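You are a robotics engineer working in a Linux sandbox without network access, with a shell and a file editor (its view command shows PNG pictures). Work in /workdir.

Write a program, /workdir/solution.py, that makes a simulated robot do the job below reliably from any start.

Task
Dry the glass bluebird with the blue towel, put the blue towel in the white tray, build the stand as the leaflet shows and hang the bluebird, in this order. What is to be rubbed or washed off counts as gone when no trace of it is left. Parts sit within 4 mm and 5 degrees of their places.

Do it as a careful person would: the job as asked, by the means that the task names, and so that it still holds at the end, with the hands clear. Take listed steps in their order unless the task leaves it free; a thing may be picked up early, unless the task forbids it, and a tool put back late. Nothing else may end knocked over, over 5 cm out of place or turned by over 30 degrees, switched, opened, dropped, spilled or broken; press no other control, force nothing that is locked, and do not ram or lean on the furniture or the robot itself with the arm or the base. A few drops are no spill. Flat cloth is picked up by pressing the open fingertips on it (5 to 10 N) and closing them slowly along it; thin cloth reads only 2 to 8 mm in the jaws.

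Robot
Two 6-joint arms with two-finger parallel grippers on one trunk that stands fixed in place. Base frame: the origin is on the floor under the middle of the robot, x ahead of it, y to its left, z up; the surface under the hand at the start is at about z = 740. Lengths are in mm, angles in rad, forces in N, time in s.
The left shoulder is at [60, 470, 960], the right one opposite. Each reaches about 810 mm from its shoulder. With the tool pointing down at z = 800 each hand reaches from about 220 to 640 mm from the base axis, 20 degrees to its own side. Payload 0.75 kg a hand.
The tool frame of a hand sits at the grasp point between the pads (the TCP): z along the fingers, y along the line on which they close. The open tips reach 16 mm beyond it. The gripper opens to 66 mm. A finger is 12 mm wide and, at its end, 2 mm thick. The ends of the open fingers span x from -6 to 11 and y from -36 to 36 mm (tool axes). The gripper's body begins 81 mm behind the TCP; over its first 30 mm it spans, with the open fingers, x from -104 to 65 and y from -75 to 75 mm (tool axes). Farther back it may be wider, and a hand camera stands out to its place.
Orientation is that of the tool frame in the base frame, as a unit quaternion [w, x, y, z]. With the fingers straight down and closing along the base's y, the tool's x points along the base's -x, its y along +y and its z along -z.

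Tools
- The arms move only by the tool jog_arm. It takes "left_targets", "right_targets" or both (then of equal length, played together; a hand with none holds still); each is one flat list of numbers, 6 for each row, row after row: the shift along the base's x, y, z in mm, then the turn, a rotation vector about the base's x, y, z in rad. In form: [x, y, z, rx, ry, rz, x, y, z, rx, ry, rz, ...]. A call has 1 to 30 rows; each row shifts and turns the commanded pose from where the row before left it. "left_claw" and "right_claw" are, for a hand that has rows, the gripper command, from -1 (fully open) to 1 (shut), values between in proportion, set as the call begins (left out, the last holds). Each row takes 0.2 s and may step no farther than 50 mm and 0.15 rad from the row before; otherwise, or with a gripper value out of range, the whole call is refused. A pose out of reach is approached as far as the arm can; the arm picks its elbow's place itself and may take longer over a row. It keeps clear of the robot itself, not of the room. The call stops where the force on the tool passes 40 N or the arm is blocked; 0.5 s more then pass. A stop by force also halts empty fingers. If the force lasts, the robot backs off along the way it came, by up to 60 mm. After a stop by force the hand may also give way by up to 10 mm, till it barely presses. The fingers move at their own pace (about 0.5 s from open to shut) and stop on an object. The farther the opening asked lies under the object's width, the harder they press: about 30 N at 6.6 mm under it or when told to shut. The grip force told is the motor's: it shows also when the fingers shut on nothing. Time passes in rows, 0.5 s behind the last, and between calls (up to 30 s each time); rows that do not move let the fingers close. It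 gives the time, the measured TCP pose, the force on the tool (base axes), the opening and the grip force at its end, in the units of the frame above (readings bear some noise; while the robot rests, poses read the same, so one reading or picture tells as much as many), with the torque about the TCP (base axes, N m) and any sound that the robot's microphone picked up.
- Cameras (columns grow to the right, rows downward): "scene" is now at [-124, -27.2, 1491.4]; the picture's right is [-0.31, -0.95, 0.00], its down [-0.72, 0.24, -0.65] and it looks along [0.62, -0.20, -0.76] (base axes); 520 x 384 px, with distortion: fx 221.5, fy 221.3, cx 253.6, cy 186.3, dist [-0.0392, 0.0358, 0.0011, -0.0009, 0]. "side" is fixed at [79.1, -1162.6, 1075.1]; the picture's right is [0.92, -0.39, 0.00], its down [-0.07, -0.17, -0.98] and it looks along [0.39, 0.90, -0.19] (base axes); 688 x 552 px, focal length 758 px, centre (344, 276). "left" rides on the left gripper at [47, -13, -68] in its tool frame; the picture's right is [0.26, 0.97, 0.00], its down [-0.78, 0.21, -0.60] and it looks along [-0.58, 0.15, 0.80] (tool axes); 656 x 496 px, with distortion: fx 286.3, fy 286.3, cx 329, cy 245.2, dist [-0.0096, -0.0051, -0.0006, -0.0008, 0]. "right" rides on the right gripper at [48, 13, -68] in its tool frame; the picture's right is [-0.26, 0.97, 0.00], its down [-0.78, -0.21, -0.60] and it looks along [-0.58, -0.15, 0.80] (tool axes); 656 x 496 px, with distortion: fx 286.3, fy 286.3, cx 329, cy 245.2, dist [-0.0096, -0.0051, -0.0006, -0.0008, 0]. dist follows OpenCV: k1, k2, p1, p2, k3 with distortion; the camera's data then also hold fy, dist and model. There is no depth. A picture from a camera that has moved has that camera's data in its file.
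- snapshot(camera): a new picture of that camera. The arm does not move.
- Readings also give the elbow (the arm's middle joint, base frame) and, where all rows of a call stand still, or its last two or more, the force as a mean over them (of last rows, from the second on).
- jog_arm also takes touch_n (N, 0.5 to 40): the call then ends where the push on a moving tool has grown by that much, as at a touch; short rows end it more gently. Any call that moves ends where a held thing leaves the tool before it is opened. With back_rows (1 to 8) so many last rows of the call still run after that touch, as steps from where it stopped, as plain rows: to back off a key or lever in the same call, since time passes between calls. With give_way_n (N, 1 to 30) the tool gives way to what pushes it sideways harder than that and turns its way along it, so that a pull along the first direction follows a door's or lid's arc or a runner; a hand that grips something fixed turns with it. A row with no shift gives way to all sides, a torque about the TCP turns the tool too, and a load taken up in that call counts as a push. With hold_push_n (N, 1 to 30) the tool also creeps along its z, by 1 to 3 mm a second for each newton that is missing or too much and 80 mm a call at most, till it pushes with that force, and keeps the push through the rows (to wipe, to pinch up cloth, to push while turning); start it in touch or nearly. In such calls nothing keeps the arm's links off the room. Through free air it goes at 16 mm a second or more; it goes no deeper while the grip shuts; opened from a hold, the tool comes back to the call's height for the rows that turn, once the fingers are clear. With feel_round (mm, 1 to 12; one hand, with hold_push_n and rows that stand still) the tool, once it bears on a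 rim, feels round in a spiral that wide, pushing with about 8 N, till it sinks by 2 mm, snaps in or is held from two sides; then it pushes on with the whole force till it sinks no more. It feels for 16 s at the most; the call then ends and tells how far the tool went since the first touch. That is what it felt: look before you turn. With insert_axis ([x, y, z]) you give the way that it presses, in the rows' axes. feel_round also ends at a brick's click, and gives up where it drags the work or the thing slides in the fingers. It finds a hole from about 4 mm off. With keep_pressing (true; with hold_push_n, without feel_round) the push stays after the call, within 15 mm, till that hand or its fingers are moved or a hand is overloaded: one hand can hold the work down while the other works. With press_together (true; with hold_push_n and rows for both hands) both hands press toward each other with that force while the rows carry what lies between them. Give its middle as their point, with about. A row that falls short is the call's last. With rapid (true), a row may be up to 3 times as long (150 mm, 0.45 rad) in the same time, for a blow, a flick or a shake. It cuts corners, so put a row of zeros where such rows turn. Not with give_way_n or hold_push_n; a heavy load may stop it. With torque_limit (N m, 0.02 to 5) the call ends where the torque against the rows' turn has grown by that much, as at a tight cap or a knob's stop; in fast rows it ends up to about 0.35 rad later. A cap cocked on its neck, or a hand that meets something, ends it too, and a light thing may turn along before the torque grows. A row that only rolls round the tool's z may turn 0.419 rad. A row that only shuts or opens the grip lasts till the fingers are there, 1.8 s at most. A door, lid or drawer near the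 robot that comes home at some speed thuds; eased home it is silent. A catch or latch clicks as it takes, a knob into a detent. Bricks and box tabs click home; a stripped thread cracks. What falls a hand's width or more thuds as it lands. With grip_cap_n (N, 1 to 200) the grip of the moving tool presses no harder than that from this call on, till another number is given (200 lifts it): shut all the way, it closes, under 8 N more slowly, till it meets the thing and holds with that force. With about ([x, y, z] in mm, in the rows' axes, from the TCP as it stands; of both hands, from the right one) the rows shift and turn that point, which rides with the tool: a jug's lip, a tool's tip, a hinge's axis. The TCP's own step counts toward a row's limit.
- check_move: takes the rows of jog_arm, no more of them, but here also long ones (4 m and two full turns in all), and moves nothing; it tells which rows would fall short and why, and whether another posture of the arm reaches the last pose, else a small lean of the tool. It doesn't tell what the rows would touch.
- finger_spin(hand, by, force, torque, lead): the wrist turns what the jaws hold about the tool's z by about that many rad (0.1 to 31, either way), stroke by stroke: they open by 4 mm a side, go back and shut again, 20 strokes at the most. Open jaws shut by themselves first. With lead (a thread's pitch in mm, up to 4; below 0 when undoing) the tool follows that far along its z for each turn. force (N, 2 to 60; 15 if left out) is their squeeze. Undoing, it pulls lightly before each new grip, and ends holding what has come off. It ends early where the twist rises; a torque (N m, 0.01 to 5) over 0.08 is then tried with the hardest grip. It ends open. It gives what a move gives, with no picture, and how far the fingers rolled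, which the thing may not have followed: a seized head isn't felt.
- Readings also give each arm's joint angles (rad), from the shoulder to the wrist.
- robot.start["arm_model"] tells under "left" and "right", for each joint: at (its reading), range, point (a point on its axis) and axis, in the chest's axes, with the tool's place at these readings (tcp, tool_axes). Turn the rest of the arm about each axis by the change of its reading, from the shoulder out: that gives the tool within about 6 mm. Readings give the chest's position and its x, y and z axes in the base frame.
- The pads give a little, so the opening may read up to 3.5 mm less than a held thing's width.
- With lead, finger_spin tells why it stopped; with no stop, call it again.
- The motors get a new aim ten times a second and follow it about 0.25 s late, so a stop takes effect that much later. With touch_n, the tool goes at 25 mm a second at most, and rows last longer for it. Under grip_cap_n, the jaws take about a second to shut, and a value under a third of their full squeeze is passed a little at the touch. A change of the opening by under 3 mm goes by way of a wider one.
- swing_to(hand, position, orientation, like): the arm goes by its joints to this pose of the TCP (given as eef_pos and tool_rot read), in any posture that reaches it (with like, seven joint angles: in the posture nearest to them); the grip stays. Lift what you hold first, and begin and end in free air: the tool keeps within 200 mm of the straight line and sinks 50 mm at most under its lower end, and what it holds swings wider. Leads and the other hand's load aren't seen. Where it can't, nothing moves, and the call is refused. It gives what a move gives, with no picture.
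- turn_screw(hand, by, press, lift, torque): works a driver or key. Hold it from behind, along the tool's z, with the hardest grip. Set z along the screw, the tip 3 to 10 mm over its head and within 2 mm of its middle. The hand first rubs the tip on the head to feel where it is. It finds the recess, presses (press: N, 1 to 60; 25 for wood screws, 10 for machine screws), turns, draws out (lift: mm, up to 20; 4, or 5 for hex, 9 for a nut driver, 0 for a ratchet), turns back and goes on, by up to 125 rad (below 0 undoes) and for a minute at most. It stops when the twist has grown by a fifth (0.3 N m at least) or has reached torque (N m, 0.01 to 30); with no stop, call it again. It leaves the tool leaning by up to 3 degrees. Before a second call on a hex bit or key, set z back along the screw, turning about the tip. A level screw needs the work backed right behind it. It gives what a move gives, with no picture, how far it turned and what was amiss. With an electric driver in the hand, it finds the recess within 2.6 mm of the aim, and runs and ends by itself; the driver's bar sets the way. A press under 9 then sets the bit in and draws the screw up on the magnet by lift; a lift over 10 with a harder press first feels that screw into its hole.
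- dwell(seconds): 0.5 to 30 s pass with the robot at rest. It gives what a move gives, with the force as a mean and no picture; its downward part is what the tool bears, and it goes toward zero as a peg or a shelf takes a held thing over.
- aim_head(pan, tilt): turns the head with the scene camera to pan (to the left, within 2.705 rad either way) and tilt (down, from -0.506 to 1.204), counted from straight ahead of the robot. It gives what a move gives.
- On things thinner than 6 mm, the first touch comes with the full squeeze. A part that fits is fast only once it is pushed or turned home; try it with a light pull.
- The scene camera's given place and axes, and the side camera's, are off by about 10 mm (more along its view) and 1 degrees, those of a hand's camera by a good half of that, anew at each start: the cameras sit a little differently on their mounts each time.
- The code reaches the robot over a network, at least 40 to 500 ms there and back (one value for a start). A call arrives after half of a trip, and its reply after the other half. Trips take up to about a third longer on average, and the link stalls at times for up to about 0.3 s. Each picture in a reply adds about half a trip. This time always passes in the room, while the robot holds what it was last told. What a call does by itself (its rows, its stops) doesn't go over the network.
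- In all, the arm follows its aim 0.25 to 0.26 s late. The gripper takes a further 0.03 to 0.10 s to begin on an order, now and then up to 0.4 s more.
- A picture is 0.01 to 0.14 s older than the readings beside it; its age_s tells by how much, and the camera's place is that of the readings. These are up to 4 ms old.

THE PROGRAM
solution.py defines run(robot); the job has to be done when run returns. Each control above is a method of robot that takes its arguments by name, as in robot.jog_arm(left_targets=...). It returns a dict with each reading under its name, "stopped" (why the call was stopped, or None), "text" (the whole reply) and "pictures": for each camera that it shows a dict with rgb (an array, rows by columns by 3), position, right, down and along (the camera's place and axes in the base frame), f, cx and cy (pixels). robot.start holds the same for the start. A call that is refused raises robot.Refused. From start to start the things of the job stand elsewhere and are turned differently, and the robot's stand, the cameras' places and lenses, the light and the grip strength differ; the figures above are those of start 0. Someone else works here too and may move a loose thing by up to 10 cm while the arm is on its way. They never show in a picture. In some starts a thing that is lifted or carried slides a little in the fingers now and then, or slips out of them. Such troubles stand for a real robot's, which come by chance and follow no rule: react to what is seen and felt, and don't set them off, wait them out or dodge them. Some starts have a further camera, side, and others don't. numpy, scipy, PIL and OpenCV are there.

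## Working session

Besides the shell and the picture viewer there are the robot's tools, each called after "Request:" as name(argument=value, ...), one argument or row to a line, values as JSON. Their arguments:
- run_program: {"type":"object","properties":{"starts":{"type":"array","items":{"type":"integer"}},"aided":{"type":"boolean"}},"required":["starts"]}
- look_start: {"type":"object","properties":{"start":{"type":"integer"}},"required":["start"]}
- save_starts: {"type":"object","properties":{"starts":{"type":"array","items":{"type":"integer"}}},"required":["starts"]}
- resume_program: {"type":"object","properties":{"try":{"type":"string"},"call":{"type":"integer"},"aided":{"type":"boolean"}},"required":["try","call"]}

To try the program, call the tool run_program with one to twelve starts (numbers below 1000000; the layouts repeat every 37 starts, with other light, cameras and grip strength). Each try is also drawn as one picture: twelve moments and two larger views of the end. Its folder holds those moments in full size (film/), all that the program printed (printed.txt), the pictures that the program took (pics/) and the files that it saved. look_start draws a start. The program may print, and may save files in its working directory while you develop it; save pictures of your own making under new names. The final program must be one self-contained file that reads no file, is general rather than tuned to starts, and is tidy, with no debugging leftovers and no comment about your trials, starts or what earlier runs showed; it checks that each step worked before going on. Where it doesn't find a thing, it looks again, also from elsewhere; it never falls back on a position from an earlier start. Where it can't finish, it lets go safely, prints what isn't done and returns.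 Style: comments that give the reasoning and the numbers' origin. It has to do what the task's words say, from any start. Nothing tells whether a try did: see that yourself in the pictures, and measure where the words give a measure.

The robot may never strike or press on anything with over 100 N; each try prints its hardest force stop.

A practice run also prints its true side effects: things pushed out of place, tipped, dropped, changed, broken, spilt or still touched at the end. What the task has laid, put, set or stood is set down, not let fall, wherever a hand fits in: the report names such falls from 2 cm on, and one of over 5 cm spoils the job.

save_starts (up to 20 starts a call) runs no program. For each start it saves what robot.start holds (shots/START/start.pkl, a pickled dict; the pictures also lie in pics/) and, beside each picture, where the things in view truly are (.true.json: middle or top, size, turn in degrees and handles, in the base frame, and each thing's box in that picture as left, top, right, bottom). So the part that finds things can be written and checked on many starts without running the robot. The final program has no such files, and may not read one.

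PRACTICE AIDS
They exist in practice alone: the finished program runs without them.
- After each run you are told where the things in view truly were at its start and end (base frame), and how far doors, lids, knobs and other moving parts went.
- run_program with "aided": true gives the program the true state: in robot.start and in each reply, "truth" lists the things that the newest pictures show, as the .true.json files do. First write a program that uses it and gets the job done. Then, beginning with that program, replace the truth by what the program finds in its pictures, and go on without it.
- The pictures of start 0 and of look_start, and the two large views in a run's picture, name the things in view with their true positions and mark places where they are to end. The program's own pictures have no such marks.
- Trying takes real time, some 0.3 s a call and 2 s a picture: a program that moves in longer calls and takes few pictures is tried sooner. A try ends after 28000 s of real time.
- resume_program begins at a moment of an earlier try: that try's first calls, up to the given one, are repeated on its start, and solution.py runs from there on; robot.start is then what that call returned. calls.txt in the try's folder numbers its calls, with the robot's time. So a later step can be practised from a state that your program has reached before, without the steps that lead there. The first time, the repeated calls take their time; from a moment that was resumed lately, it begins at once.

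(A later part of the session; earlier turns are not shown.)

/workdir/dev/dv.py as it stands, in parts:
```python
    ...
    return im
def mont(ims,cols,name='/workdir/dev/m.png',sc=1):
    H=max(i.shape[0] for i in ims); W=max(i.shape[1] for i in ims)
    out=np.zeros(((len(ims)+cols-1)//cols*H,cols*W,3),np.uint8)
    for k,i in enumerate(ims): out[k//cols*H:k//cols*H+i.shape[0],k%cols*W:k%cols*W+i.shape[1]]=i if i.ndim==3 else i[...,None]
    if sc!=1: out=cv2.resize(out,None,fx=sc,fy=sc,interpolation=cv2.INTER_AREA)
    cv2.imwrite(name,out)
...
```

```bash
cd /workdir; sed -n '1,32p;58,150p;225,440p' src/i_job.py
```

```text
# ----------------------------------------------------------------------------------------------
# The job
# ----------------------------------------------------------------------------------------------
# The way of the ring's middle in the hook's frame: from in front of the tip down into the dip.
RING_WAY = np.array([(0, -84, 8), (0, -54, 8), (0, -48, 8), (0, -40, 5.5), WIRE[2]])
# The panes' middles in an order that keeps the fingertips on the glass. They stay over the block
# too, for pressing on the overhang would tip the bird.
WIPE_TOUR = np.clip([PANES[k][1].mean(0) for k in (3, 0, 3, 1, 2, 5, 6, 13, 7, 8, 11, 12, 13, 10, 9, 4, 3)], (-30, -62, 0), (30, 48, 9))
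WIPE_TOUR[1, 1] = 48
TOUCH_HEIGHT = 7.5  # of the fingertips over the block when they rest on the bird with the cloth between
# Dry panes stay under 0.045 and wet ones pass 0.1; the small head pane is mostly lead, which shines by itself.
WET = np.where(np.arange(len(PANES)) == 9, 0.16, 0.06)


def goals_of(name, stand):
    """Where a part may go, for a base at stand. The bar must not be held over its holes. The bird may
    come with its tail forward, since it swings plumb by itself; it stays turned as it is hung, so that is
    a last resort. It faces the front, unless it has fallen on its face; the glass is the same from behind."""
    if name != "bird":
        return Goals(stand @ PARTS[name] @ kind_of(name).same, 0.0, (60 if name in RODS else 50) * EZ, 62 if name == "bar" else np.inf)
    swings = list(itertools.product((0, -0.2, 0.2), (0, 0.17), (np.eye(4), FACE_DOWN)))
    return Goals([stand @ PARTS["hook"] @ pose(WIRE[2], about(2, yaw) @ about(0, np.pi / 2 - lean)) @ pose(-RING) @ face
                  for yaw, lean, face in swings],
                 [15 * abs(yaw) + 4 * lean + 3 * (face is FACE_DOWN) for yaw, lean, face in swings], stand[:3, :3] @ (RING_WAY[0] - WIRE[2]))


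def stand_up_to(name, stand):
    """The base and the parts that are in place before this one."""
    return [("base", stand)] + [(part, stand @ T) for part, T in itertools.takewhile(lambda item: item[0] != name, PARTS.items())]


class Job(Hands):
    site = np.eye(4)        # where the base has been set ready

    def tray_goals(self):
        """The towel's long side goes along the tray's."""
        return Goals([self.belief["tray"] @ pose((0, 0, 8), about(2, a)) for a in (-np.pi / 2, np.pi / 2)])

    def wipe(self, depth):
        belief = self.belief
        self.free_hands()
        if "towel" not in self.lost:        # a fallen towel may hide the bird
            self.locate("bird")
            if belief["bird"][2, 2] < 0.99:     # it has been tipped
                self.set_down(*self.fetch("bird", Goals([shifted(belief["block"], BLOCK_TOP * EZ)])))
        tour = at(belief["bird"], WIPE_TOUR * (1, 1, 0) + (TOUCH_HEIGHT - 4) * EZ)
        far = tour[np.linalg.norm(tour - SHOULDER["left"], axis=1).argmax()]
        turns = about(2, degrees(0, 360, 15))
        arm, _ = self.fetch("towel", Goals(pose(far + 4 * EZ, turns)))
        ways = self.tool_for(arm, pose(tour, turns[:, None]))
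        turned = np.linalg.norm(turn_of(ways[:, 0, :3, :3] @ arm.tool[:3, :3].T), axis=1)
        way = ways[np.argmin(arm.strain(ways, 2, ("bird", "block"), 1.5).max(1) + 0.1 * turned)]
        self.go(arm, shifted(way[0], 70 * EZ), 35)
        self.touching = True
        way = shifted(way, -depth * EZ)
        for strokes in (way[:1], way[1:], way[-2::-1]):
            arm.way_back = [shifted(strokes[-1], 70 * EZ)]
            arm.line(*strokes, speed=35)
        self.lift(arm, 70)
        self.put_by(arm, self.tray_goals())

    def wet_panes(self):
        """Looks at the bird closely from several sides. A lamp's reflection shows from one side only
        and a bead from all, so the views vote on each pane; one that none shows counts as wet."""
        self.locate("bird")
        views, wet, dry = [], np.zeros(len(PANES)), np.zeros(len(PANES))
        for _ in range(5):
            points = at(self.belief["bird"], grid((-45, 40), (-70, 0, 60), BIRD_FACE))
            for view in self.overview(points, 130, views, 1.5):
                views.append(view)
                if self.match(view, "bird", 4):
                    view.camera = self.belief[view.name]
                    reading = glints(view, self.belief["bird"])
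                    wet, dry = wet + (reading >= WET), dry + (reading < WET)
            if np.all(np.maximum(wet, dry) >= 2):
                break
        return int(np.sum(wet >= dry))

    def dry_bird(self):
        """Each further round presses harder: 5 mm under the touch gives some 6 N."""
        for depth in (5.0, 7.0, 8.0):
            self.attempt(self.wipe, depth)
            if not self.attempt(self.wet_panes):
                return
        print("Some panes of the bluebird still glint after three rounds of wiping.")

    def stow_towel(self):
        self.locate("tray")
        self.set_down(*self.fetch("towel", self.tray_goals()))
        self.locate("tray")
        self.locate("towel")
        if np.any(np.abs(at(inv(self.belief["tray"]), self.cloth)[:, :2]) > TRAY_HALF, axis=1).mean() > 0.04:
            raise Trouble("the towel hangs over the tray's rim")

    def footprints(self, *ignore):
        """Points along the outlines of all that the base could run into."""
        points = []
        for name in set(self.things()) - {"base", "bird", *RODS, *ignore}:
            for box in kind_of(name).solids:
                (hx, hy, hz), T = box.half, self.belief[name] @ box.frame
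                points += [at(T, border(-hx, hx, -hy, hy, z, 12)) for z in (-hz, hz)[:1 + (name in ("hook", "bar"))]]
        return np.vstack(points)[:, :2].astype(np.float32)

    def slab_gaps(self, ways, points):
        """The least gap between the slab and the points, or the front of the known table, along each way."""
        gaps = []
        for x, y, yaw in np.moveaxis(ways.astype(np.float32), 0, -1)[..., None]:
            c, s, dx, dy = np.cos(yaw), np.sin(yaw), points[:, 0] - x, points[:, 1] - y
            apart = np.maximum(np.abs(c * dx + s * dy) - 100, np.abs(c * dy - s * dx) - 45).min(1)
            gaps.append(np.minimum(apart, (x - 100 * np.abs(c) - 45 * np.abs(s))[:, 0] - self.low[0] + 10))
        return np.array(gaps).T

    def build_cost(self, stand, picks, limit=np.inf):
        """How well the hands could build the stand and hang the bird with the base at stand."""
        total = 3 * ramp(at(stand, RING_WAY[0])[0], 330, 250)       # glass is not carried near the table's front edge
        for name in ("bird", "hook", "bar", *RODS[::-1]):
            with self.without("base"), self.reserving(stand_up_to(name, stand)):
                total += self.choose(name, goals_of(name, stand), picks[name])[0]
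            if total >= limit:
                return np.inf
        return total

    def drag_grasp(self, end, way):
    def drag(self, end, way):
        _, arm, k = self.drag_grasp(end, way)
        self.take(arm, "base", k)
        way = way[np.r_[True, np.any(np.diff(way, axis=0) != 0, axis=1)]]
        arm.line(*(planar(way[1:]) @ KINDS["base"].grasps.poses[k]), speed=70)
        self.recover()

    def set_aside(self, name, stand, keep_off=()):
        """Moves a loose part out of the way, to where it can later be taken for its place."""
        with self.reserving([*stand_up_to(name, stand), *keep_off]):
            stations = self.stations(name, goals_of(name, stand))
        self.set_down(*self.fetch(name, stations))

    def place_base(self):
        """The bird has to come from the name plate's side, so the base is turned and pulled to where
        the arms can work on it. After each drag it is looked at and the rest planned anew."""
        for _ in range(7):
            self.locate("base")
            picks = {name: self.part_picks(name) for name in ("bird", *PARTS)}
            here = self.build_cost(self.belief["base"], picks)
            plan = self.plan_base(picks, here - 1)
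            loose_parts = [name for name in ("hook", "bar") if norm(self.belief[name][:3, 3] - self.belief["base"][:3, 3]) < 330]
            with self.without(*loose_parts):
                cleared = self.plan_base(picks, (plan[0] if plan else here) - 2 * RELAY) if loose_parts else None
            if (plan or cleared) and any(arm.held for arm in self.arms):
                self.free_hands()
                continue
            if cleared:
                swept = np.vstack(cleared[2])
                in_way = [name for name in loose_parts if self.slab_gaps(swept[None], self.footprints(*set(self.things()) - {name})).min() < 25]
                for name in in_way:
                    self.set_aside(name, planar(swept[-1]), [("base", T @ pose((0, y, 0))) for T in planar(swept[::4]) for y in (-20, 20)])
                plan = cleared
            if plan is None:
                if np.isfinite(here):
                    self.site = self.belief["base"]
                    return
                raise Trouble("no place to build the stand was found")
            self.drag(plan[1][0], plan[2][0])
        raise Trouble("the base did not come to a place fit for building")

    def line_up(self, arm, joints, distance, limit=0.45):
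        """The other hand looks till each joint (a point of the held thing, and the part that it meets)
        is known to within limit across."""
        name = arm.held
        for point, target in joints:
            good = 0
            for _ in range(5):
                view = self.watch(arm.other, name, point, target, distance)
                if view is None:
                    continue
                seen = self.match_stand(view, name)
                good += target in seen and (name in seen or self.fit_hold(arm, view, 0.65))
                if good > (len(joints) == 1) and np.linalg.eigvalsh(self.belief.between(name, point, target)[:2, :2]).max() < limit ** 2:
                    break
            if not good:
                raise Trouble("the %s and the %s could not be seen together" % (name, target))

    def match_stand(self, view, held):
        """Matches all that has been built, then the held part; returns what was seen."""
        return [name for name in ("base", *filter(self.mounted, PARTS), held) if self.match(view, name)]

    def insert(self, arm, place, depth, joints, distance):
        """Puts the held part in and lets go. place(h) is its pose h above where it begins to enter."""
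        name = arm.held
        self.go(arm, self.tool_for(arm, place(30)))
        self.check_hold(arm)
        seated = self.tool_for(arm, place(-depth))
        arm.way_back, arm.way_on = [self.tool_for(arm, place(30))], [seated, seated @ BACK]
        arm.line(self.tool_for(arm, place(13)))
        self.line_up(arm, joints, distance)
        for height in (5, 2):
            arm.line(self.tool_for(arm, place(height)), speed=20)
            self.match_stand(arm.other.look(), name)

        def sunk():
            return -gap_between(place(0), self.belief[name])[2]

        # The command goes on past the mouth: a part that missed it stays behind and presses with a few newtons.
        self.touching = True
        arm.line(self.tool_for(arm, place(-8)), speed=15)
        if sunk() < 3.5:
            arm.send([arm.command] * 2, hold_push_n=8, feel_round=4, insert_axis=[0, 0, -1])
            if sunk() < 3.5:
                raise Trouble("the %s did not find its hole" % name)
        arm.line(self.tool_for(arm, place(-depth - 4)), speed=20)
        if sunk() < depth - 3:
            arm.press(12)
            if sunk() < depth - 9:
                raise Trouble("the %s sticks %.0f mm above its seat" % (name, depth - sunk()))
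        # The fingers may have cocked it or met the stand; then it slides the last bit once they open.
        T, spread, parent = SEATS[name]
        self.let_go(arm, T, spread + max(depth - sunk(), 0) * np.r_[EZ, 0, 0, 0], parent)

    def fit_rod(self, name):
        belief = self.belief
        arm, goal = self.fetch(name, goals_of(name, belief["base"]))
        goal = inv(belief["base"]) @ goal
        self.insert(arm, lambda h: belief["base"] @ shifted(goal, (SOCKET_TOP - SEAT + h) * EZ), SOCKET_TOP - SEAT, [(np.zeros(3), "base")], 140)

    def hook_hinders(self):
        """Whether the hook lies against the bar, or where the fingers have to go."""
        def least_cost():
            return min(self.pick_costs(arm, "bar")[0].min() for arm in self.arms)

        with self.without("hook"):
            unhindered = least_cost()
        return self.gap("hook", "bar") < 4 or least_cost() > unhindered + RELAY

    def fit_bar(self):
        belief = self.belief
        if not self.holder_of("bar") and "hook" not in self.lost and self.hook_hinders():
            self.set_aside("hook", belief["base"])
        arm, goal = self.fetch("bar", goals_of("bar", belief["base"]))
        flip = (inv(belief["base"]) @ goal)[:3, :3]

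        def place(h):
            a, b = (at(belief[rod], (0, 0, ROD_LENGTH)) for rod in RODS)
            return pose((a + b) / 2 + (BAR_HALF + h) * EZ, about(2, np.arctan2(b[1] - a[1], b[0] - a[0])) @ flip)

        self.insert(arm, place, ROD_LENGTH - ROD_SHOULDER, [(flip.T @ (PARTS[rod][0, 3], 0, -BAR_HALF), rod) for rod in RODS], 140)
        for rod in RODS:
            belief.loosen(rod, vec(0, 0, 0, 0.008, 0.008, 0))

    def fit_hook(self):
        belief = self.belief
        arm, _ = self.fetch("hook", goals_of("hook", belief["base"]))
        self.insert(arm, lambda h: belief["bar"] @ pose((0, 0, BAR_HALF + PEG + h)), PEG, [(-PEG * EZ, "bar")], 120)
        belief.loosen("bar", vec(1.5, 1.5, 0.1, 0.01, 0.001, 0.01))

    def hang_bird(self):
        belief = self.belief
        arm, goal = self.fetch("bird", goals_of("bird", belief["base"]))
        lean = (inv(belief["base"]) @ goal)[:3, :3]

        def tool(ring_place):
            return self.tool_for(arm, pose(at(belief["hook"], ring_place), belief["base"][:3, :3] @ lean) @ pose(-RING))

        self.go(arm, tool(RING_WAY[0]), speed=100)
        self.check_hold(arm)
        arm.way_back, arm.way_on = [arm.tool], [tool(WIRE[2] - 10 * EZ)]
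        arm.line(tool(RING_WAY[1]))
        self.line_up(arm, [(RING, "hook")], 170, 0.8)
        self.match_stand(arm.look(), "bird")
        arm.way_back = [tool(p) for p in RING_WAY[::-1]]
        for p in RING_WAY[2:]:
            arm.line(tool(p), speed=15)
        # Only a ring that is on the wire holds the hand up when that is sent 7 mm lower.
        self.touching = True
        arm.line(tool(WIRE[2] - (RING_DROP + 7) * EZ), speed=15)
        below = WIRE[2, 2] - at(inv(belief["hook"]), at(belief["bird"], RING))[2]
        if below > RING_DROP + 5:
            raise Trouble("the bluebird's ring missed the hook")
        arm.line(tool(WIRE[2] - (below - 0.5) * EZ), speed=15)
        seat, *rest = SEATS["bird"]
        self.let_go(arm, seat @ FACE_DOWN if lean[1, 2] > 0 else seat, *rest)

    def mounted(self, name):
        """Whether it is in its seat and, for the stand's parts, all the way down: they may be off by 4 mm."""
        T, _, parent = SEATS[name]
        return self.belief.parent[name] == parent and (name == "bird" or self.belief.value[name][2, 3] < T[2, 3] + 3)

    def mount(self, name):
        arm = self.holder_of(name)
        if arm:         # a try has failed: someone may have moved the base, or at the third time the hold is at fault
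            arm.setbacks += 1
            if name in RODS:
                self.pull_clear(arm)
            self.locate("base")
            if arm.setbacks >= 3:
                self.put_by(arm, goals_of(name, self.belief["base"]))
        if name == RODS[0] and norm(self.belief["base"][:3, 3] - self.site[:3, 3]) > 20:
            self.place_base()
        if name in self.lost:
            self.locate(name)
        if not self.mounted(name):
            {"bar": self.fit_bar, "hook": self.fit_hook, "bird": self.hang_bird}.get(name, lambda: self.fit_rod(name))()
        self.locate(name)
        if not self.mounted(name):
            raise Trouble("the %s is not at its place" % name)

    def attempt(self, step, *arguments):
        """Each step takes up from whatever state it finds, so after a trouble it is simply begun again."""
        for tries_left in range(11, -1, -1):
            try:
                return step(*arguments)
            except (Trouble, np.linalg.LinAlgError) as trouble:
                print("Trouble:", trouble)
                self.recover()
                if not tries_left:
                    raise

    def withdraw(self):
        """Lays down whatever is still held and takes both hands clear."""
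        for step, *arguments in ((self.free_hands,), (self.park, self.left), (self.park, self.right)):
            try:
                step(*arguments)
            except Trouble as trouble:
                print("Withdrawing:", trouble)


def run(robot):
    job = Job(robot)
    steps = [("find the things", job.attempt, job.survey), ("dry the bluebird", job.dry_bird),
             ("put the towel in the tray", job.attempt, job.stow_towel), ("set the base ready", job.attempt, job.place_base),
             *[("fit the " + name, job.attempt, job.mount, name) for name in PARTS], ("hang the bluebird", job.attempt, job.mount, "bird")]
    for k, (_, step, *arguments) in enumerate(steps):
        try:
            step(*arguments)
        except Exception as reason:     # whatever it was, nothing may stay in the hands
            print("Not done: %s (%s)." % ("; ".join(title for title, *_ in steps[k:]), reason))
            break
    job.withdraw()
```

```bash
cd /workdir; cut -c1-170 runs/033_start301/calls.txt | sed -n '95,230p'; ls runs/033_start301/pics | grep png | tr '\n' ' '
```

```text
95 215.1 s jog_arm
96 216.6 s jog_arm
97 217.8 s jog_arm
98 222.6 s jog_arm
99 224.5 s jog_arm
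100 227.8 s jog_arm
101 227.9 s snapshot
102 232.6 s jog_arm
103 233.4 s jog_arm
104 240.1 s jog_arm
105 241.4 s jog_arm
106 241.5 s snapshot
107 248.2 s jog_arm
108 249.5 s jog_arm
109 250.3 s jog_arm
110 255.4 s jog_arm
111 255.5 s snapshot
112 261.0 s jog_arm
113 261.9 s jog_arm
114 266.9 s jog_arm
115 267.1 s snapshot
116 268.2 s jog_arm
117 273.2 s jog_arm
118 278.7 s jog_arm
119 278.8 s snapshot
120 281.7 s jog_arm
121 283.5 s jog_arm
122 285.4 s jog_arm
123 286.9 s jog_arm
124 288.6 s jog_arm
125 289.6 s jog_arm
126 290.9 s jog_arm
127 294.4 s jog_arm
128 295.6 s jog_arm
129 296.8 s jog_arm
130 298.0 s jog_arm
131 299.5 s jog_arm
132 303.1 s jog_arm
133 303.3 s snapshot
134 307.4 s jog_arm
135 308.2 s jog_arm
136 312.5 s jog_arm
137 312.6 s snapshot
138 317.0 s jog_arm
139 317.8 s jog_arm
140 322.5 s jog_arm
141 322.6 s snapshot
142 323.9 s jog_arm
143 328.5 s jog_arm
144 328.6 s snapshot
145 329.5 s jog_arm
146 332.8 s jog_arm
147 333.0 s snapshot
148 339.9 s jog_arm
149 341.7 s jog_arm
150 342.5 s jog_arm
151 347.0 s jog_arm
152 347.1 s snapshot
153 351.7 s jog_arm
154 352.5 s jog_arm
155 357.0 s jog_arm
156 357.1 s snapshot
157 361.9 s jog_arm
158 362.7 s jog_arm
159 367.2 s jog_arm
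160 367.3 s snapshot
161 368.5 s jog_arm
162 374.0 s jog_arm
163 374.1 s snapshot
164 378.6 s jog_arm
165 379.5 s jog_arm
166 382.6 s jog_arm
167 382.7 s snapshot
168 387.0 s jog_arm
169 387.8 s jog_arm
170 391.5 s jog_arm
171 391.7 s snapshot
172 395.4 s jog_arm
173 396.2 s jog_arm
174 400.7 s jog_arm
175 400.8 s snapshot
176 405.6 s jog_arm
177 406.4 s jog_arm
178 410.9 s jog_arm
179 411.0 s snapshot
180 412.4 s jog_arm
181 416.8 s jog_arm
182 422.2 s jog_arm
183 422.4 s snapshot
184 423.3 s jog_arm
185 427.4 s jog_arm
186 427.5 s snapshot
187 434.4 s jog_arm
188 435.6 s jog_arm
189 436.4 s jog_arm
190 439.6 s jog_arm
191 439.8 s snapshot
192 440.7 s jog_arm
193 445.6 s jog_arm
194 445.7 s snapshot
195 450.8 s jog_arm
196 451.6 s jog_arm
197 454.9 s jog_arm
198 455.0 s snapshot
199 456.2 s jog_arm
200 460.3 s jog_arm
201 465.7 s jog_arm
202 465.8 s snapshot
203 466.8 s jog_arm
204 471.0 s jog_arm
205 471.2 s snapshot
206 472.3 s jog_arm
207 476.7 s jog_arm
208 476.9 s snapshot
209 477.8 s jog_arm
210 480.4 s jog_arm
211 480.5 s snapshot
212 481.7 s jog_arm
213 484.6 s jog_arm
214 484.7 s snapshot
215 485.6 s jog_arm
216 489.1 s jog_arm
217 489.2 s snapshot
218 493.7 s jog_arm
219 494.6 s jog_arm
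220 499.1 s jog_arm
221 499.2 s snapshot
222 500.1 s jog_arm
223 504.6 s jog_arm
224 504.7 s snapshot
225 511.5 s jog_arm
226 512.7 s jog_arm
227 513.5 s jog_arm
228 518.2 s jog_arm
229 518.4 s snapshot
230 523.1 s jog_arm
000_left.png 000_right.png 000_scene.png 000_side.png 004_left.png 006_left.png 008_left.png 009_left.png 013_left.png 015_left.png 019_right.png 022_right.png 024_right.png 025_right.png 028_right.png 030_right.png 033_right.png 037_right.png 041_right.png 045_left.png 049_left.png 054_left.png 091_left.png 095_left.png 098_left.png 101_right.png 107_left.png 111_right.png 127_right.png 133_left.png 139_right.png 143_left.png 148_right.png 163_right.png 168_left.png 172_right.png 176_right.png 179_right.png 185_left.png 189_right.png 194_left.png 197_right.png 202_right.png 206_left.png 210_right.png 215_left.png 219_right.png 223_right.png 228_left.png 231_right.png 236_left.png 240_right.png 243_right.png 247_right.png 250_right.png 253_right.png 256_right.png 260_left.png 264_left.png 269_right.png 273_left.png 278_right.png 281_right.png 285_left.png 290_right.png 294_left.png 298_right.png 302_right.png 307_left.png 311_right.png 315_left.png 319_right.png 323_right.png 327_left.png 331_left.png 336_right.png 340_left.png 344_right.png 360_right.png 364_left.png 369_right.png 372_right.png 
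```

```bash
cd /workdir; cat src/d_things.py; grep -n "def find_towel" -A32 src/d_things_search.py
```

```text
# ----------------------------------------------------------------------------------------------
# How the things can be held. A grasp is the tool's pose in the thing's frame.
# ----------------------------------------------------------------------------------------------
PAD_X = 3.5         # the middle of the pads, along the tool's x


def degrees(*a):
    return np.radians(np.arange(*a))


def leaning(tilt, toward, down=-EZ):
    return np.cos(tilt) * down + np.sin(tilt) * toward


class Grasps:
    """Each entry: the point between the pads, the line on which they close, the way the fingers
    point, how far the tips reach past that point, the thing's width there, and a cost. That gives
    two holds. poses are all the ways for the open hand to stand, and hold tells what each leads to.
    With slants it may stand askew, which reaches farther; the pads then square the thing up as they
    close. It opens by play more than the width, or where room is short by only TIGHT, and always
    comes along the thing's faces. give is by how much the hold may be shallower than it should.
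    The open fingers must clear the boxes in spare, and slant_cost weighs standing askew."""

    def __init__(self, entries, slants=(), play=16.0, give=0.0, spare=(), slant_cost=1.5):
        point, closing, way, depth, width, cost = (np.repeat(column, 2, axis=0) for column in zip(*entries))
        closing = unit(closing) * np.resize((1, -1), len(cost))[:, None]
        lean, twist, room = np.array([(*slant, room) for slant in ((0, 0), *slants) for room in (play, TIGHT)[:1 + (give > 0)]]).T
        R = np.stack([np.cross(closing, way), closing, way], -1)[:, None] @ about(0, lean) @ about(2, twist)
        poses = pose(point[:, None] - PAD_X * R[..., 0] - (16 - depth)[:, None, None] * R[..., 2], R)
        self.holds, self.widths, self.hold_costs, self.play, self.give = poses[:, 0], width, cost, play, give
        self.poses, self.hold = poses.reshape(-1, 4, 4), np.repeat(np.arange(len(cost)), len(room))
        self.ways, self.slants = way[self.hold], np.tile(np.hypot(lean, twist), len(cost))
        self.costs = (cost[:, None] + 1.5 * (room < play)).ravel() + slant_cost * (1 + 2 * self.slants) * (self.slants > 0)
        self.openings = (width[:, None] + room + 14 * (np.abs(lean) + np.abs(twist))).ravel()      # 14 mm: about a pad's diagonal
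        self.opening = width.max() + play
        if spare:
            self.costs[clearance(moved_balls(self.poses, finger_balls(self.openings)), spare) < 0.7] = np.inf

    def over(self, place, floor):
        """The tool poses for a thing at place, each raised as far as it must and may be to keep the
        fingertips 0.8 mm over the floor, and these rises."""
        T = place @ self.poses
        up = np.c_[T[:, 2, 0], -np.abs(T[:, 2, 1]), T[:, 2, 2]]         # for the lower finger
        lowest = T[:, 2, 3] + up[:, 1] * self.openings / 2 + (up @ FINGER_BALLS[:, :3].T - FINGER_BALLS[:, 3]).min(1)
        rise = np.clip(floor + 0.8 - lowest, 0, self.give)
        return shifted(T, rise[:, None] * EZ), rise


HOOK_SOLIDS = [Box((-6.7, -6.7, 0), (6.7, 6.7, CUBE)), Box((-3, -3, -PEG), (3, 3, 0)),
               Box((-1.1, -20, 5.1), (1.1, -6.7, 7.3)), Box((-1.5, -43, 0), (1.5, -20, 7.5))]
TIGHT = 6.0
SLANTS = [np.radians((lean, twist)) for lean in (-26, -13, 0, 13, 26) for twist in (-24, -12, 0, 12, 24) if lean or twist]


def rod_grasps():
    """A little above the middle. The shallow ones are for a rod that lies on the table; held far from
    its middle, that swings down between the pads."""
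    deep = [(110, tilt, 10, 0) for tilt in degrees(45, 106, 15)]
    shallow = [(z, tilt, 3.5 - 5.5 * abs(np.cos(tilt)), 1.5 + ((z - 100) / 22) ** 2)
               for z in (35, 70, 100, 130, 165) for tilt in degrees(30, 151, 20)]
    return Grasps([(z * EZ, heading(a + np.pi / 2), leaning(tilt, heading(a)), depth, 9.5, 0.4 * abs(tilt - 1.3) + cost)
                   for a in degrees(0, 360, 15) for z, tilt, depth, cost in deep + shallow], np.radians([(0, -20), (0, 20)]), give=1.5)


def bar_grasps():
    return Grasps([(vec(x, 0, 0), np.cross(down, EX), leaning(tilt, EX, down), 4.5 - 1.5 * abs(tilt), 15.6,
                    0.5 * abs(tilt) + abs(x) / 60 + abs(down[1]))
                   for tilt in degrees(-60, 61, 12) for x in (-80, -40, 0, 40, 80) for down in (EZ, -EZ, EY, -EY)], SLANTS, give=5.0)


def hook_grasps():
    """By the cube's two free sides; else by its front and back, with the tips stopping 2.3 to 3.6 mm
    short of the wire's axis so as to get 5 mm of the cube; else, only to move it, by the peg. It is so
    light that a fingertip easily flips it, above all one that stands askew."""
    sides = [(vec(0, 0, 8), EX, leaning(tilt, EY), 4, 13.6, 0.3 * abs(tilt)) for tilt in degrees(-180, 180, 8)]
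    front = [(WIRE[0] * EZ, EY, leaning(tilt, EX), -np.clip(extent - 5, 2.3, 3.6), 13.6, 1.5 + 0.25 * (10 - extent))
             for tilt in degrees(-180, 180, 8) for extent in [abs(6.7 * np.sin(tilt)) + abs(1.05 + 7.25 * np.cos(tilt))]]
    peg = [(vec(0, 0, -11), closing, leaning(tilt, np.cross(closing, EZ), EZ), 3, 5.8, 1.5) for closing in (EX, EY) for tilt in degrees(-96, 97, 8)]
    return Grasps(sides + front + peg, SLANTS, 14.0, 3.0, HOOK_SOLIDS, 4.5)


def bird_grasps():
    """By its rim, from either face, between two points that face each other. Best is across the tail's
    root, with one pad in the notch behind it and one on the belly. The others are for a bird that has
    fallen; held by a wing, far from its middle, it sags. The lower corner of a leaning fingertip is
    aimed at the points, 1 mm over what the bird lies on."""
    pairs = [((-7, -30), (36.5, -30), 0), ((-8.5, -35), (34.5, -57), 2.5), ((-29, 27), (-29, -3.5), 4.5), ((-12.3, 34.8), (14.8, 41.2), 7)]
    entries = []
    for (a, b, cost), down, tilt in itertools.product(pairs, (-EZ, EZ), degrees(-50, 51, 10)):
        a, b = vec(*a, 2.5), vec(*b, 2.5)
        along = np.cross(EZ, unit(b - a))
        entries.append(((a + b) / 2 + 5.2 * np.sin(tilt) * along, b - a, leaning(tilt, along, down),
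                        (1.5 - 4 * abs(np.sin(tilt))) / np.cos(tilt), norm(b - a), cost + abs(tilt) + 9 * tilt ** 2))
    return Grasps(entries, play=10.0, give=0.8)


def base_grasps():
    """The slab is too wide for the jaws, so the base is held by a socket; the tips stay 2.5 mm off the slab."""
    return Grasps([(vec(x, 0, 29), heading(a + np.pi / 2), leaning(tilt, heading(a)), (6 - 5 * np.sin(tilt)) / np.cos(tilt),
                    2 * SOCKET_RADIUS, 0.5 * tilt)
                   for x in (-SOCKET_X, SOCKET_X) for a in degrees(0, 360, 15) for tilt in degrees(0, 46, 15)])


def towel_grasps():
    """In its middle, with the lower corner of the fingertips 4 mm over what it lies on."""
    return Grasps([(vec(0, 0, 4 + 5 * np.sin(tilt)), heading(a + np.pi / 2), leaning(tilt, heading(a)), 0, 2, 1.5 * tilt + 0.2 * abs(np.sin(a)))
                   for a in degrees(0, 360, 15) for tilt in degrees(0, 41, 10)], play=64.0)


# ----------------------------------------------------------------------------------------------
# What the things look like from afar: groups of points that should show a colour class, or not
# ----------------------------------------------------------------------------------------------
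def grid(xs, ys, z):
    return np.array([(x, y, z) for x in xs for y in ys], float)


def border(x0, x1, y0, y1, z, step):
    corners = np.array([(x0, y0, z), (x1, y0, z), (x1, y1, z), (x0, y1, z)], float)
    return np.vstack([spaced(a, b, step) for a, b in zip(corners, np.roll(corners, -1, 0))])


def ring(centre, radius, n):
    return np.array([centre + radius * heading(a) for a in np.arange(n) * 2 * np.pi / n])


def pane_middles(contrast):
    return np.array([0.35 * corners[k] + 0.65 * corners.mean(0) for c, corners in PANES if c is contrast for k in (0, len(corners) // 2)])


def on_sheet(points):
    return at(SHEET_FRAME, points[:, [0, 2, 1]])


SHEET_FRAME = pose(R=about(0, -np.arctan2(LEAFLET_TOP[1], LEAFLET_TOP[2])))
LOOKS = {
    "base": [("warm", grid(range(-28, 29, 14), (-35, -27), SLAB_TOP)), ("dark", border(-92, 92, -17, 38, SLAB_TOP, 22)),
             ("warm", np.vstack([ring(vec(x, 0, SOCKET_TOP), 7, 6) for x in (-SOCKET_X, SOCKET_X)])),
             ("not dark", border(-116, 116, -61, 61, 10, 24))],
    "upright": [("brass", spaced(vec(0, 0, 0), vec(0, 0, ROD_LENGTH), 10)),
                ("not brass", np.vstack([spaced(vec(0, y, 0), vec(0, y, ROD_LENGTH), 30) for y in (-13, 13)]))],
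    "holder": [("warm", border(-13, 120, -9, 9, 30, 16)), ("not warm", border(-38, 145, -36, 36, 18, 20)),
               *[("warm", spaced(vec(x, 0, 60), vec(x, 0, 180), 15)) for x in HOLDER_HOLES]],
    "bar": [("warm", border(-86, 86, -4, 4, 4, 12)), ("not warm", border(-103, 103, -21, 21, 0, 14))],
    "cube": [("brass", np.vstack([np.zeros(3), ring(0, 4.5, 6)])), ("not brass", ring(0, 19, 14))],
    "bird": [("navy", pane_middles(BLUE)), ("warm", pane_middles(WARM)), ("not dark", pane_middles(BRIGHT)),
             ("not navy", border(-62, 56, -90, 78, BIRD_FACE, 24))],
    "tray": [("white", grid(range(-75, 76, 25), range(-60, 61, 24), 5)), ("not white", border(-108, 108, -96, 96, 12, 22))],
    "leaflet": [("dark", on_sheet(grid(range(70, 181, 22), (50, 92), 0))), ("dark", on_sheet(spaced(vec(-68, 54, 0), vec(10, 34, 0), 12))),
                ("white", on_sheet(border(-195, 195, 14, 285, 0, 25))), ("white", on_sheet(grid((-98, 34), range(20, 121, 20), 0))),
                ("not white", np.vstack([grid(range(-200, 201, 40), (-18,), 0), grid((-232, 232), range(-5, 36, 10), 0)]))],
}


class Kind:
    """rests: the ways it may lie on the table. same: the turns that leave it the same. twins: the
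    poses that only look so from afar. covers: the solids whose colours might be taken for another thing's."""

    def __init__(self, edges=(), solids=(), grasps=None, rests=(np.eye(4),), same=(np.eye(3),), twins=(), covers=slice(None)):
        self.edges, self.solids, self.grasps, self.rests, self.twins = edges, solids, grasps, np.array(rests), (np.eye(4), *twins)
        self.same, self.covers = pose(R=np.array(same)), solids[covers]
        self.balls = np.vstack([np.zeros((0, 4))] + [box.balls() for box in solids])
        self.corners = np.vstack([np.zeros((0, 3))] + [at(box.frame, box.half * list(itertools.product((-1, 1), repeat=3))) for box in solids])


# The hook lies as an arch on its peg and wire (leaning by 32 degrees), on a side, on its back or on its head.
HOOK_RESTS = [pose((0, 0, 16.8), about(0, 0.56)), pose((0, 0, 6.9), about(1, np.pi / 2)), pose((0, 0, 6.9), about(1, -np.pi / 2)),
              pose((0, 0, 6.9), about(0, -np.pi / 2)), pose((0, 0, CUBE), about(0, np.pi))]
FACE_DOWN = pose(RING, about(1, np.pi)) @ pose(-RING)       # the bird turned over about its ring
KINDS = {
    "base": Kind(BASE, [Box((-100, -45, 0), (100, 45, SLAB_TOP)), Box((-36, -41, 19), (36, -21, 21))]
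                 + [Box((x - 9.7, -9.7, SLAB_TOP), (x + 9.7, 9.7, SOCKET_TOP)) for x in (-SOCKET_X, SOCKET_X)], base_grasps(), covers=slice(1, None)),
    "upright": Kind(ROD, [Box((-4.5, -4.5, z), (4.5, 4.5, z + ROD_LENGTH / 2)) for z in (0, ROD_LENGTH / 2)], rod_grasps(),
                    [pose((-ROD_LENGTH / 2, 0, 4.7), about(1, np.pi / 2))], about(2, degrees(0, 360, 15)),
                    [pose((0, 0, ROD_LENGTH), about(0, np.pi))]),
    "holder": Kind(HOLDER, [Box((-19, -16, 0), (126, 16, HOLDER_TOP))]),
    "bar": Kind(BAR, [Box((x, -8, -8), (x + 90, 8, 8)) for x in (-90, 0)], bar_grasps(),
                [pose((0, 0, BAR_HALF), about(0, a)) for a in (0, 0, 0, np.pi / 2)],
                [about(2, a) @ about(0, b) for a in (0, np.pi) for b in (0, np.pi)], [pose(R=about(0, np.pi / 2))]),
    "hook": Kind(HOOK, HOOK_SOLIDS, hook_grasps(), HOOK_RESTS),
    "bird": Kind(BIRD, [Box((-53, -12, 0), (47, 36, 5)), Box((-8, 36, 0), (22, 66, 5)), Box((-7, 66, 1), (6, 82, 4)),
                        Box((-3, -46, 0), (33, -12, 5)), Box((-25, -82, 0), (33, -46, 5))], bird_grasps(), [np.eye(4), FACE_DOWN]),
    "block": Kind(BLOCK, [Box((-39, -70, 0), (39, 56, BLOCK_TOP))]),
    "tray": Kind(TRAY, [Box((-96, -83, 0), (96, 83, 4))] + [Box((x - 5, -83, 0), (x + 5, 83, 24)) for x in (-91, 91)]
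                 + [Box((-96, y - 5, 0), (96, y + 5, 24)) for y in (-78, 78)], twins=[pose(R=about(2, np.pi / 2))], covers=slice(0)),
    "towel": Kind((), [Box((-75, -85, 0), (75, 85, 20))], towel_grasps(), covers=slice(0)),
    "leaflet": Kind(LEAFLET, [Box((-LEAFLET_HALF, -3, 0), (LEAFLET_HALF, 60, norm(LEAFLET_TOP)), SHEET_FRAME)]),
}
KINDS.update({"finger%+d" % s: Kind(FINGERS[s]) for s in (-1, 1)})


# The parts' places in the base's frame, in the leaflet's order. An upright sinks 30 mm into its
# socket, the bar rests on the uprights' shoulders and the hook points to the name plate's side.
RODS = ("first upright", "second upright")
SEAT = 4.0
BAR_HEIGHT = SEAT + ROD_SHOULDER + BAR_HALF
PARTS = {RODS[0]: pose((-SOCKET_X, 0, SEAT)), RODS[1]: pose((SOCKET_X, 0, SEAT)), "bar": pose((0, 0, BAR_HEIGHT)),
         "hook": pose((0, 0, BAR_HEIGHT + BAR_HALF))}
RING_DROP = 4.9     # the ring is 12 mm wide inside and the wire 2.2 mm thick
# How things sit in one another: the pose, its spread (from the play in the joint) and the parent.
SEATS = {**{rod: (PARTS[rod], vec(0.2, 0.2, 0.2, 0.012, 0.012, 0.001), "base") for rod in RODS},
         "bar": (PARTS["bar"], vec(2, 2, 0.7, 0.02, 0.005, 0.02), "base"),
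         "hook": (pose((0, 0, BAR_HALF)), vec(0.3, 0.3, 0.5, 0.03, 0.03, 0.05), "bar"),
         "bird": (pose(WIRE[2] - RING_DROP * EZ, about(0, np.pi / 2)) @ pose(-RING),
                  spread_about(vec(1.5, 1.5, 1, 0.08, 0.08, 0.2), -RING[1] * EZ), "hook")}
STORED = {rod: (pose((x, 0, HOLDER_FLOOR)), vec(0.7, 0.7, 0.3, 0.012, 0.012, 0.001), "holder") for rod, x in zip(RODS, HOLDER_HOLES[::-1])}


def kind_of(name):
    return KINDS[name.split()[-1]]
140:def find_towel(sights, step=4):
141-    """Points all over the largest light blue patch. One that runs out of sight has no known middle
142-    and does not count."""
143-    cells = np.mgrid[190:900:step, -700:560:step, TABLE + 10:TABLE + 11].T[0]
144-    trusts = [sight.trust(cells) for sight in sights]
145-    blue, open_ = (colour_at(sights, "blue", cells, trusts, unseen) for unseen in (0, 1))
146-    labels, count = ndimage.label(ndimage.binary_opening(ndimage.binary_closing(blue > 0.4, iterations=2), iterations=2))
147-    if not count:
148-        return None
149-    cloth = labels == 1 + np.argmax(np.bincount(labels.ravel())[1:])
150-    rim = ndimage.binary_dilation(cloth, iterations=3) & ~cloth
151-    if cloth.sum() * step ** 2 < 60 * 80 or np.mean((open_ - blue)[rim] > 0.5) > 0.3:
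152-        return None
153-    return cells[cloth]
154-
155-
156-def bare_up_to(sights, x, y, step=5):
157-    """The y down to which the table is seen to be bare, from x outward and from y to the right."""
158-    cells = np.mgrid[x:680:step, y:y - 300:-step, TABLE:TABLE + 1].T[0]
159-    covered = colour_at(sights, "bare", cells, [sight.trust(cells) for sight in sights], 0) < 0.4
160-    return y - step * np.sum(np.cumsum(covered.sum(1) * step > 15) == 0)
161-
162-
163-def glints(view, T, step=0.4):
164-    """For each pane of the bird at T its brightest small spot, in units of the table's brightness;
165-    NaN where the pane is out of sight. Dry glass is even, while each bead of water glints."""
166-    plane = np.mgrid[-60:55:step, -90:75:step, BIRD_FACE:BIRD_FACE + 1].T[0]
167-    pixels = view.pixel(at(T, plane))
168-    face = cv2.GaussianBlur(view.sample(pixels), (0, 0), 0.3 / step)
169-    spots = cv2.morphologyEx(face, cv2.MORPH_TOPHAT, cv2.getStructuringElement(cv2.MORPH_ELLIPSE, (9, 9))).mean(-1)
170-    peaks, seen, out = spots == ndimage.maximum_filter(spots, 5), view.sees(pixels, 8), []
171-    for _, corners in PANES:
172-        pane = cv2.fillPoly(np.zeros(spots.shape, np.uint8), [np.round((corners[:, :2] - plane[0, 0, :2]) / step).astype(np.int32)], 1)
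```

```bash
cd /workdir; cat > dev/pics.py <<'EOF'
import sys,cv2,numpy as np,glob
# pics.py RUN cols scale numbers...  -> dev/m.png from the run's own pictures
run,cols,sc=sys.argv[1],int(sys.argv[2]),float(sys.argv[3]); ims=[]
for n in sys.argv[4:]:
    p=sorted(glob.glob('/workdir/runs/%s/pics/%03d_*.png'%(run,int(n))))[0]
    im=cv2.resize(cv2.imread(p),(656,496)); cv2.putText(im,p.split('/')[-1][:-4],(5,25),0,.9,(0,0,255),2); ims.append(cv2.resize(im,None,fx=sc,fy=sc,interpolation=cv2.INTER_AREA))
while len(ims)%cols: ims.append(ims[0]*0)
cv2.imwrite('/workdir/dev/m.png',np.vstack([np.hstack(ims[i:i+cols]) for i in range(0,len(ims),cols)]))
EOF
python3 dev/pics.py 033_start301 4 0.55 107 111 127 133 139 143 148 163 168 172 176 179 185 189 194 197; sed -n 1,75p src/d_things_search.py; grep -n "def colours" -B3 -A36 src/c_vision.py
```

```text
# ----------------------------------------------------------------------------------------------
# Searching pictures for a thing, with no guess of where it is
# ----------------------------------------------------------------------------------------------
def on_table(p):
    """The part of the table that the arms can work on."""
    return (p[..., 0] > 190) & (p[..., 0] < 900) & (p[..., 1] > -850) & (p[..., 1] < 560)


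def climb(poses, score, steps, rng, keep=60):
    """Random hill climbing from the best of the poses; steps gives each round's spread."""
    values = score(poses)
    for spread in steps:
        best = np.argsort(-values)[:keep]
        poses, values, keep = poses[best], values[best], max(8, int(0.8 * keep))
        d = rng.normal(size=(600 // len(best), len(best), 6)) * spread
        tried = pose(poses[:, :3, 3] + d[..., :3], about(2, d[..., 5]) @ about(1, d[..., 4]) @ about(0, d[..., 3]) @ poses[:, :3, :3])
        tried = np.concatenate([poses[None], tried])
        values = score(tried.reshape(-1, 4, 4)).reshape(len(tried), -1)
        poses, values = tried[values.argmax(0), np.arange(len(best))], values.max(0)
    return poses[values.argmax()], float(values.max())


class Sight:
    """A view together with the depth at which known things and the other arm cover it."""

    def __init__(self, view, boxes):
        self.view, self.eye = view, view.camera[:3, 3]
        rays = view.ray(np.mgrid[1.5:view.width:4, 1.5:view.height:4].T)
        depth = np.min([np.full(rays.shape[:2], 1e4)] + [box.entry(self.eye, rays, 3.0) for box in boxes], 0)
        for *centre, radius in view.arms:
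            along = rays @ (centre - self.eye)
            depth[(along > 0) & (norm(centre - self.eye) ** 2 - along ** 2 < radius ** 2)] = 0
        self.depth = np.where(view.hidden, 0, cv2.resize(depth, (view.width, view.height), interpolation=cv2.INTER_NEAREST))
        self.depth[[0, -1]] = self.depth[:, [0, -1]] = 0

    def read(self, points, image, behind=20.0):
        """The image at the points, and whether these are in sight. What is known hides a point
        unless it lies more than behind past it, for there the colour is that thing's own."""
        u, v = np.moveaxis(np.clip(self.view.pixel(points) + 0.5, 0, (self.view.width - 1, self.view.height - 1)).astype(int), -1, 0)
        return image[v, u], self.depth[v, u] > np.linalg.norm(points - self.eye, axis=-1) + behind

    def trust(self, points):
        """Flat and far views mislead: things overlap in them, and an error of the camera weighs more."""
        line = self.eye - points
        far = np.linalg.norm(line, axis=-1)
        return ramp(line[..., 2] / far, 0.25, 0.7) * ramp(far, 900, 350)

    def off_brass(self):
        """How many pixels each pixel lies outside (below 0: inside) the brass, glints filled in."""
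        brass = ndimage.binary_fill_holes(cv2.GaussianBlur(self.view.colours["brass"], (0, 0), 0.7) > 0.42)
        return np.where(brass, 0.5 - ndimage.distance_transform_edt(brass), ndimage.distance_transform_edt(~brass) - 0.5)

    def hook_misfit(self, cube, rng):
        """A function of hook poses: by how many mm, on average, the hook sticks out of the brass
        and the brass about the cube out of the hook."""
        scale = (cube - self.eye) @ self.view.camera[:3, 2] / self.view.focal[0]
        pixels = np.argwhere((self.off_brass < 0) & (self.depth > norm(cube - self.eye) + 30))[:, ::-1]
        pixels = pixels[np.linalg.norm(pixels - self.view.pixel(cube), axis=1) * scale < 55]
        pixels = rng.permutation(pixels)[:70].astype(np.float32)

        def misfit(poses):
            centres = at(poses, HOOK_BALLS[:, :3])
            off, seen = self.read(centres, self.off_brass, 0)
            out = np.where(seen, np.clip(off * scale + 0.8 * HOOK_BALLS[:, 3], 0, 8), 1.5).mean(1)
            if not len(pixels):
                return out + 8
            apart = np.linalg.norm(self.view.pixel(centres).astype(np.float32)[:, None] - pixels[:, None], axis=-1)
            return out + np.clip((apart * scale - HOOK_BALLS[:, 3]).min(-1), 0, 6).mean(1)
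        return misfit


def colour_at(sights, colour, points, trusts, unseen=0.45):
64-        self.rgb = np.minimum(self.rgb / grey, self.ceiling).astype(np.float32)
65-
66-    @functools.cached_property
67:    def colours(self):
68-        """For each pixel how far (0 to 1) it belongs to each class. Oak and brass are both warm;
69-        green lies about halfway from blue to red in oak and three quarters of the way in brass."""
70-        r, g, b = np.moveaxis(cv2.GaussianBlur(self.rgb, (0, 0), 0.6), -1, 0)
71-        light, warm = (r + g + b) / 3, ramp((r - b) / (r + 0.1), 0.22, 0.42)
72-        blue = ramp((b - r) / (b + 0.1), 0.25, 0.42) * ramp((b - g) / (b + 0.1), 0.08, 0.18)
73-        # Paper and tray are about 1.4 times as bright as the table beside them, unless the picture overflows.
74-        top = np.percentile(light[::4, ::4], 99)
75-        full = min(np.clip(0.97 * light.max(), 1.1, max(1.3, 0.8 * top)), 0.985 * self.ceiling)
76-        white = ramp(light, min(max(1.03, 0.66 * top), full - 0.05), full) * (1 - warm) * (1 - blue)
77-        grey = ramp(np.ptp([r, g, b], axis=0) / (light + 0.1), 0.25, 0.15)
78-        return {"warm": warm, "brass": warm * ramp((g - b) / np.maximum(r - b, 0.01), 0.58, 0.67) * ramp(r, 0.25, 0.4),
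79-                "blue": blue * ramp(b, 0.6, 0.8), "navy": blue * ramp(g, 0.7, 0.5),
80-                "dark": ramp(light, 0.66, 0.46) * (1 - warm), "white": white, "bare": grey * ramp(light, 0.5, 0.65) * ramp(light, 1.35, 1.2)}
81-
82-    def sample(self, pixels, image=None):
83-        image = self.rgb if image is None else image
84-        flat_ = pixels.reshape(-1, pixels.shape[-2], 2).astype(np.float32)
85-        out = cv2.remap(image, flat_[..., 0], flat_[..., 1], cv2.INTER_LINEAR, borderMode=cv2.BORDER_REPLICATE)
86-        return out.reshape(pixels.shape[:-1] + image.shape[2:])
87-
88-
89-# ----------------------------------------------------------------------------------------------
90-# Models and their fit to pictures. A model is a list of shapes in the thing's own frame. Each
91-# shape gives the points of its outline as seen from an eye, and says which lines of sight it
92-# blocks. An outline point carries its way out of the shape and a contrast: the weights of red,
93-# green and blue that are higher inside than outside.
94-# ----------------------------------------------------------------------------------------------
95-WARM = vec(0.6, 0.4, -1.0)          # brass or oak against anything grey, however bright
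96-DARK = vec(-0.33, -0.33, -0.33)     # slate against the table
97-BRIGHT = -DARK
98-GLOW = vec(0.9, 0.7, -0.6)          # a lit brass or oak face against slate or shade
99-HOLE = vec(-1.0, -0.8, 0.0)         # a hole in brass or oak
100-YELLOW = vec(-0.8, 2.2, -1.4)       # brass against oak as well as against grey
101-BLUE = vec(-1.2, 0.0, 0.9)          # dark blue glass against its lead
102-TEAL = vec(-1.2, 0.6, 0.6)
103-
```

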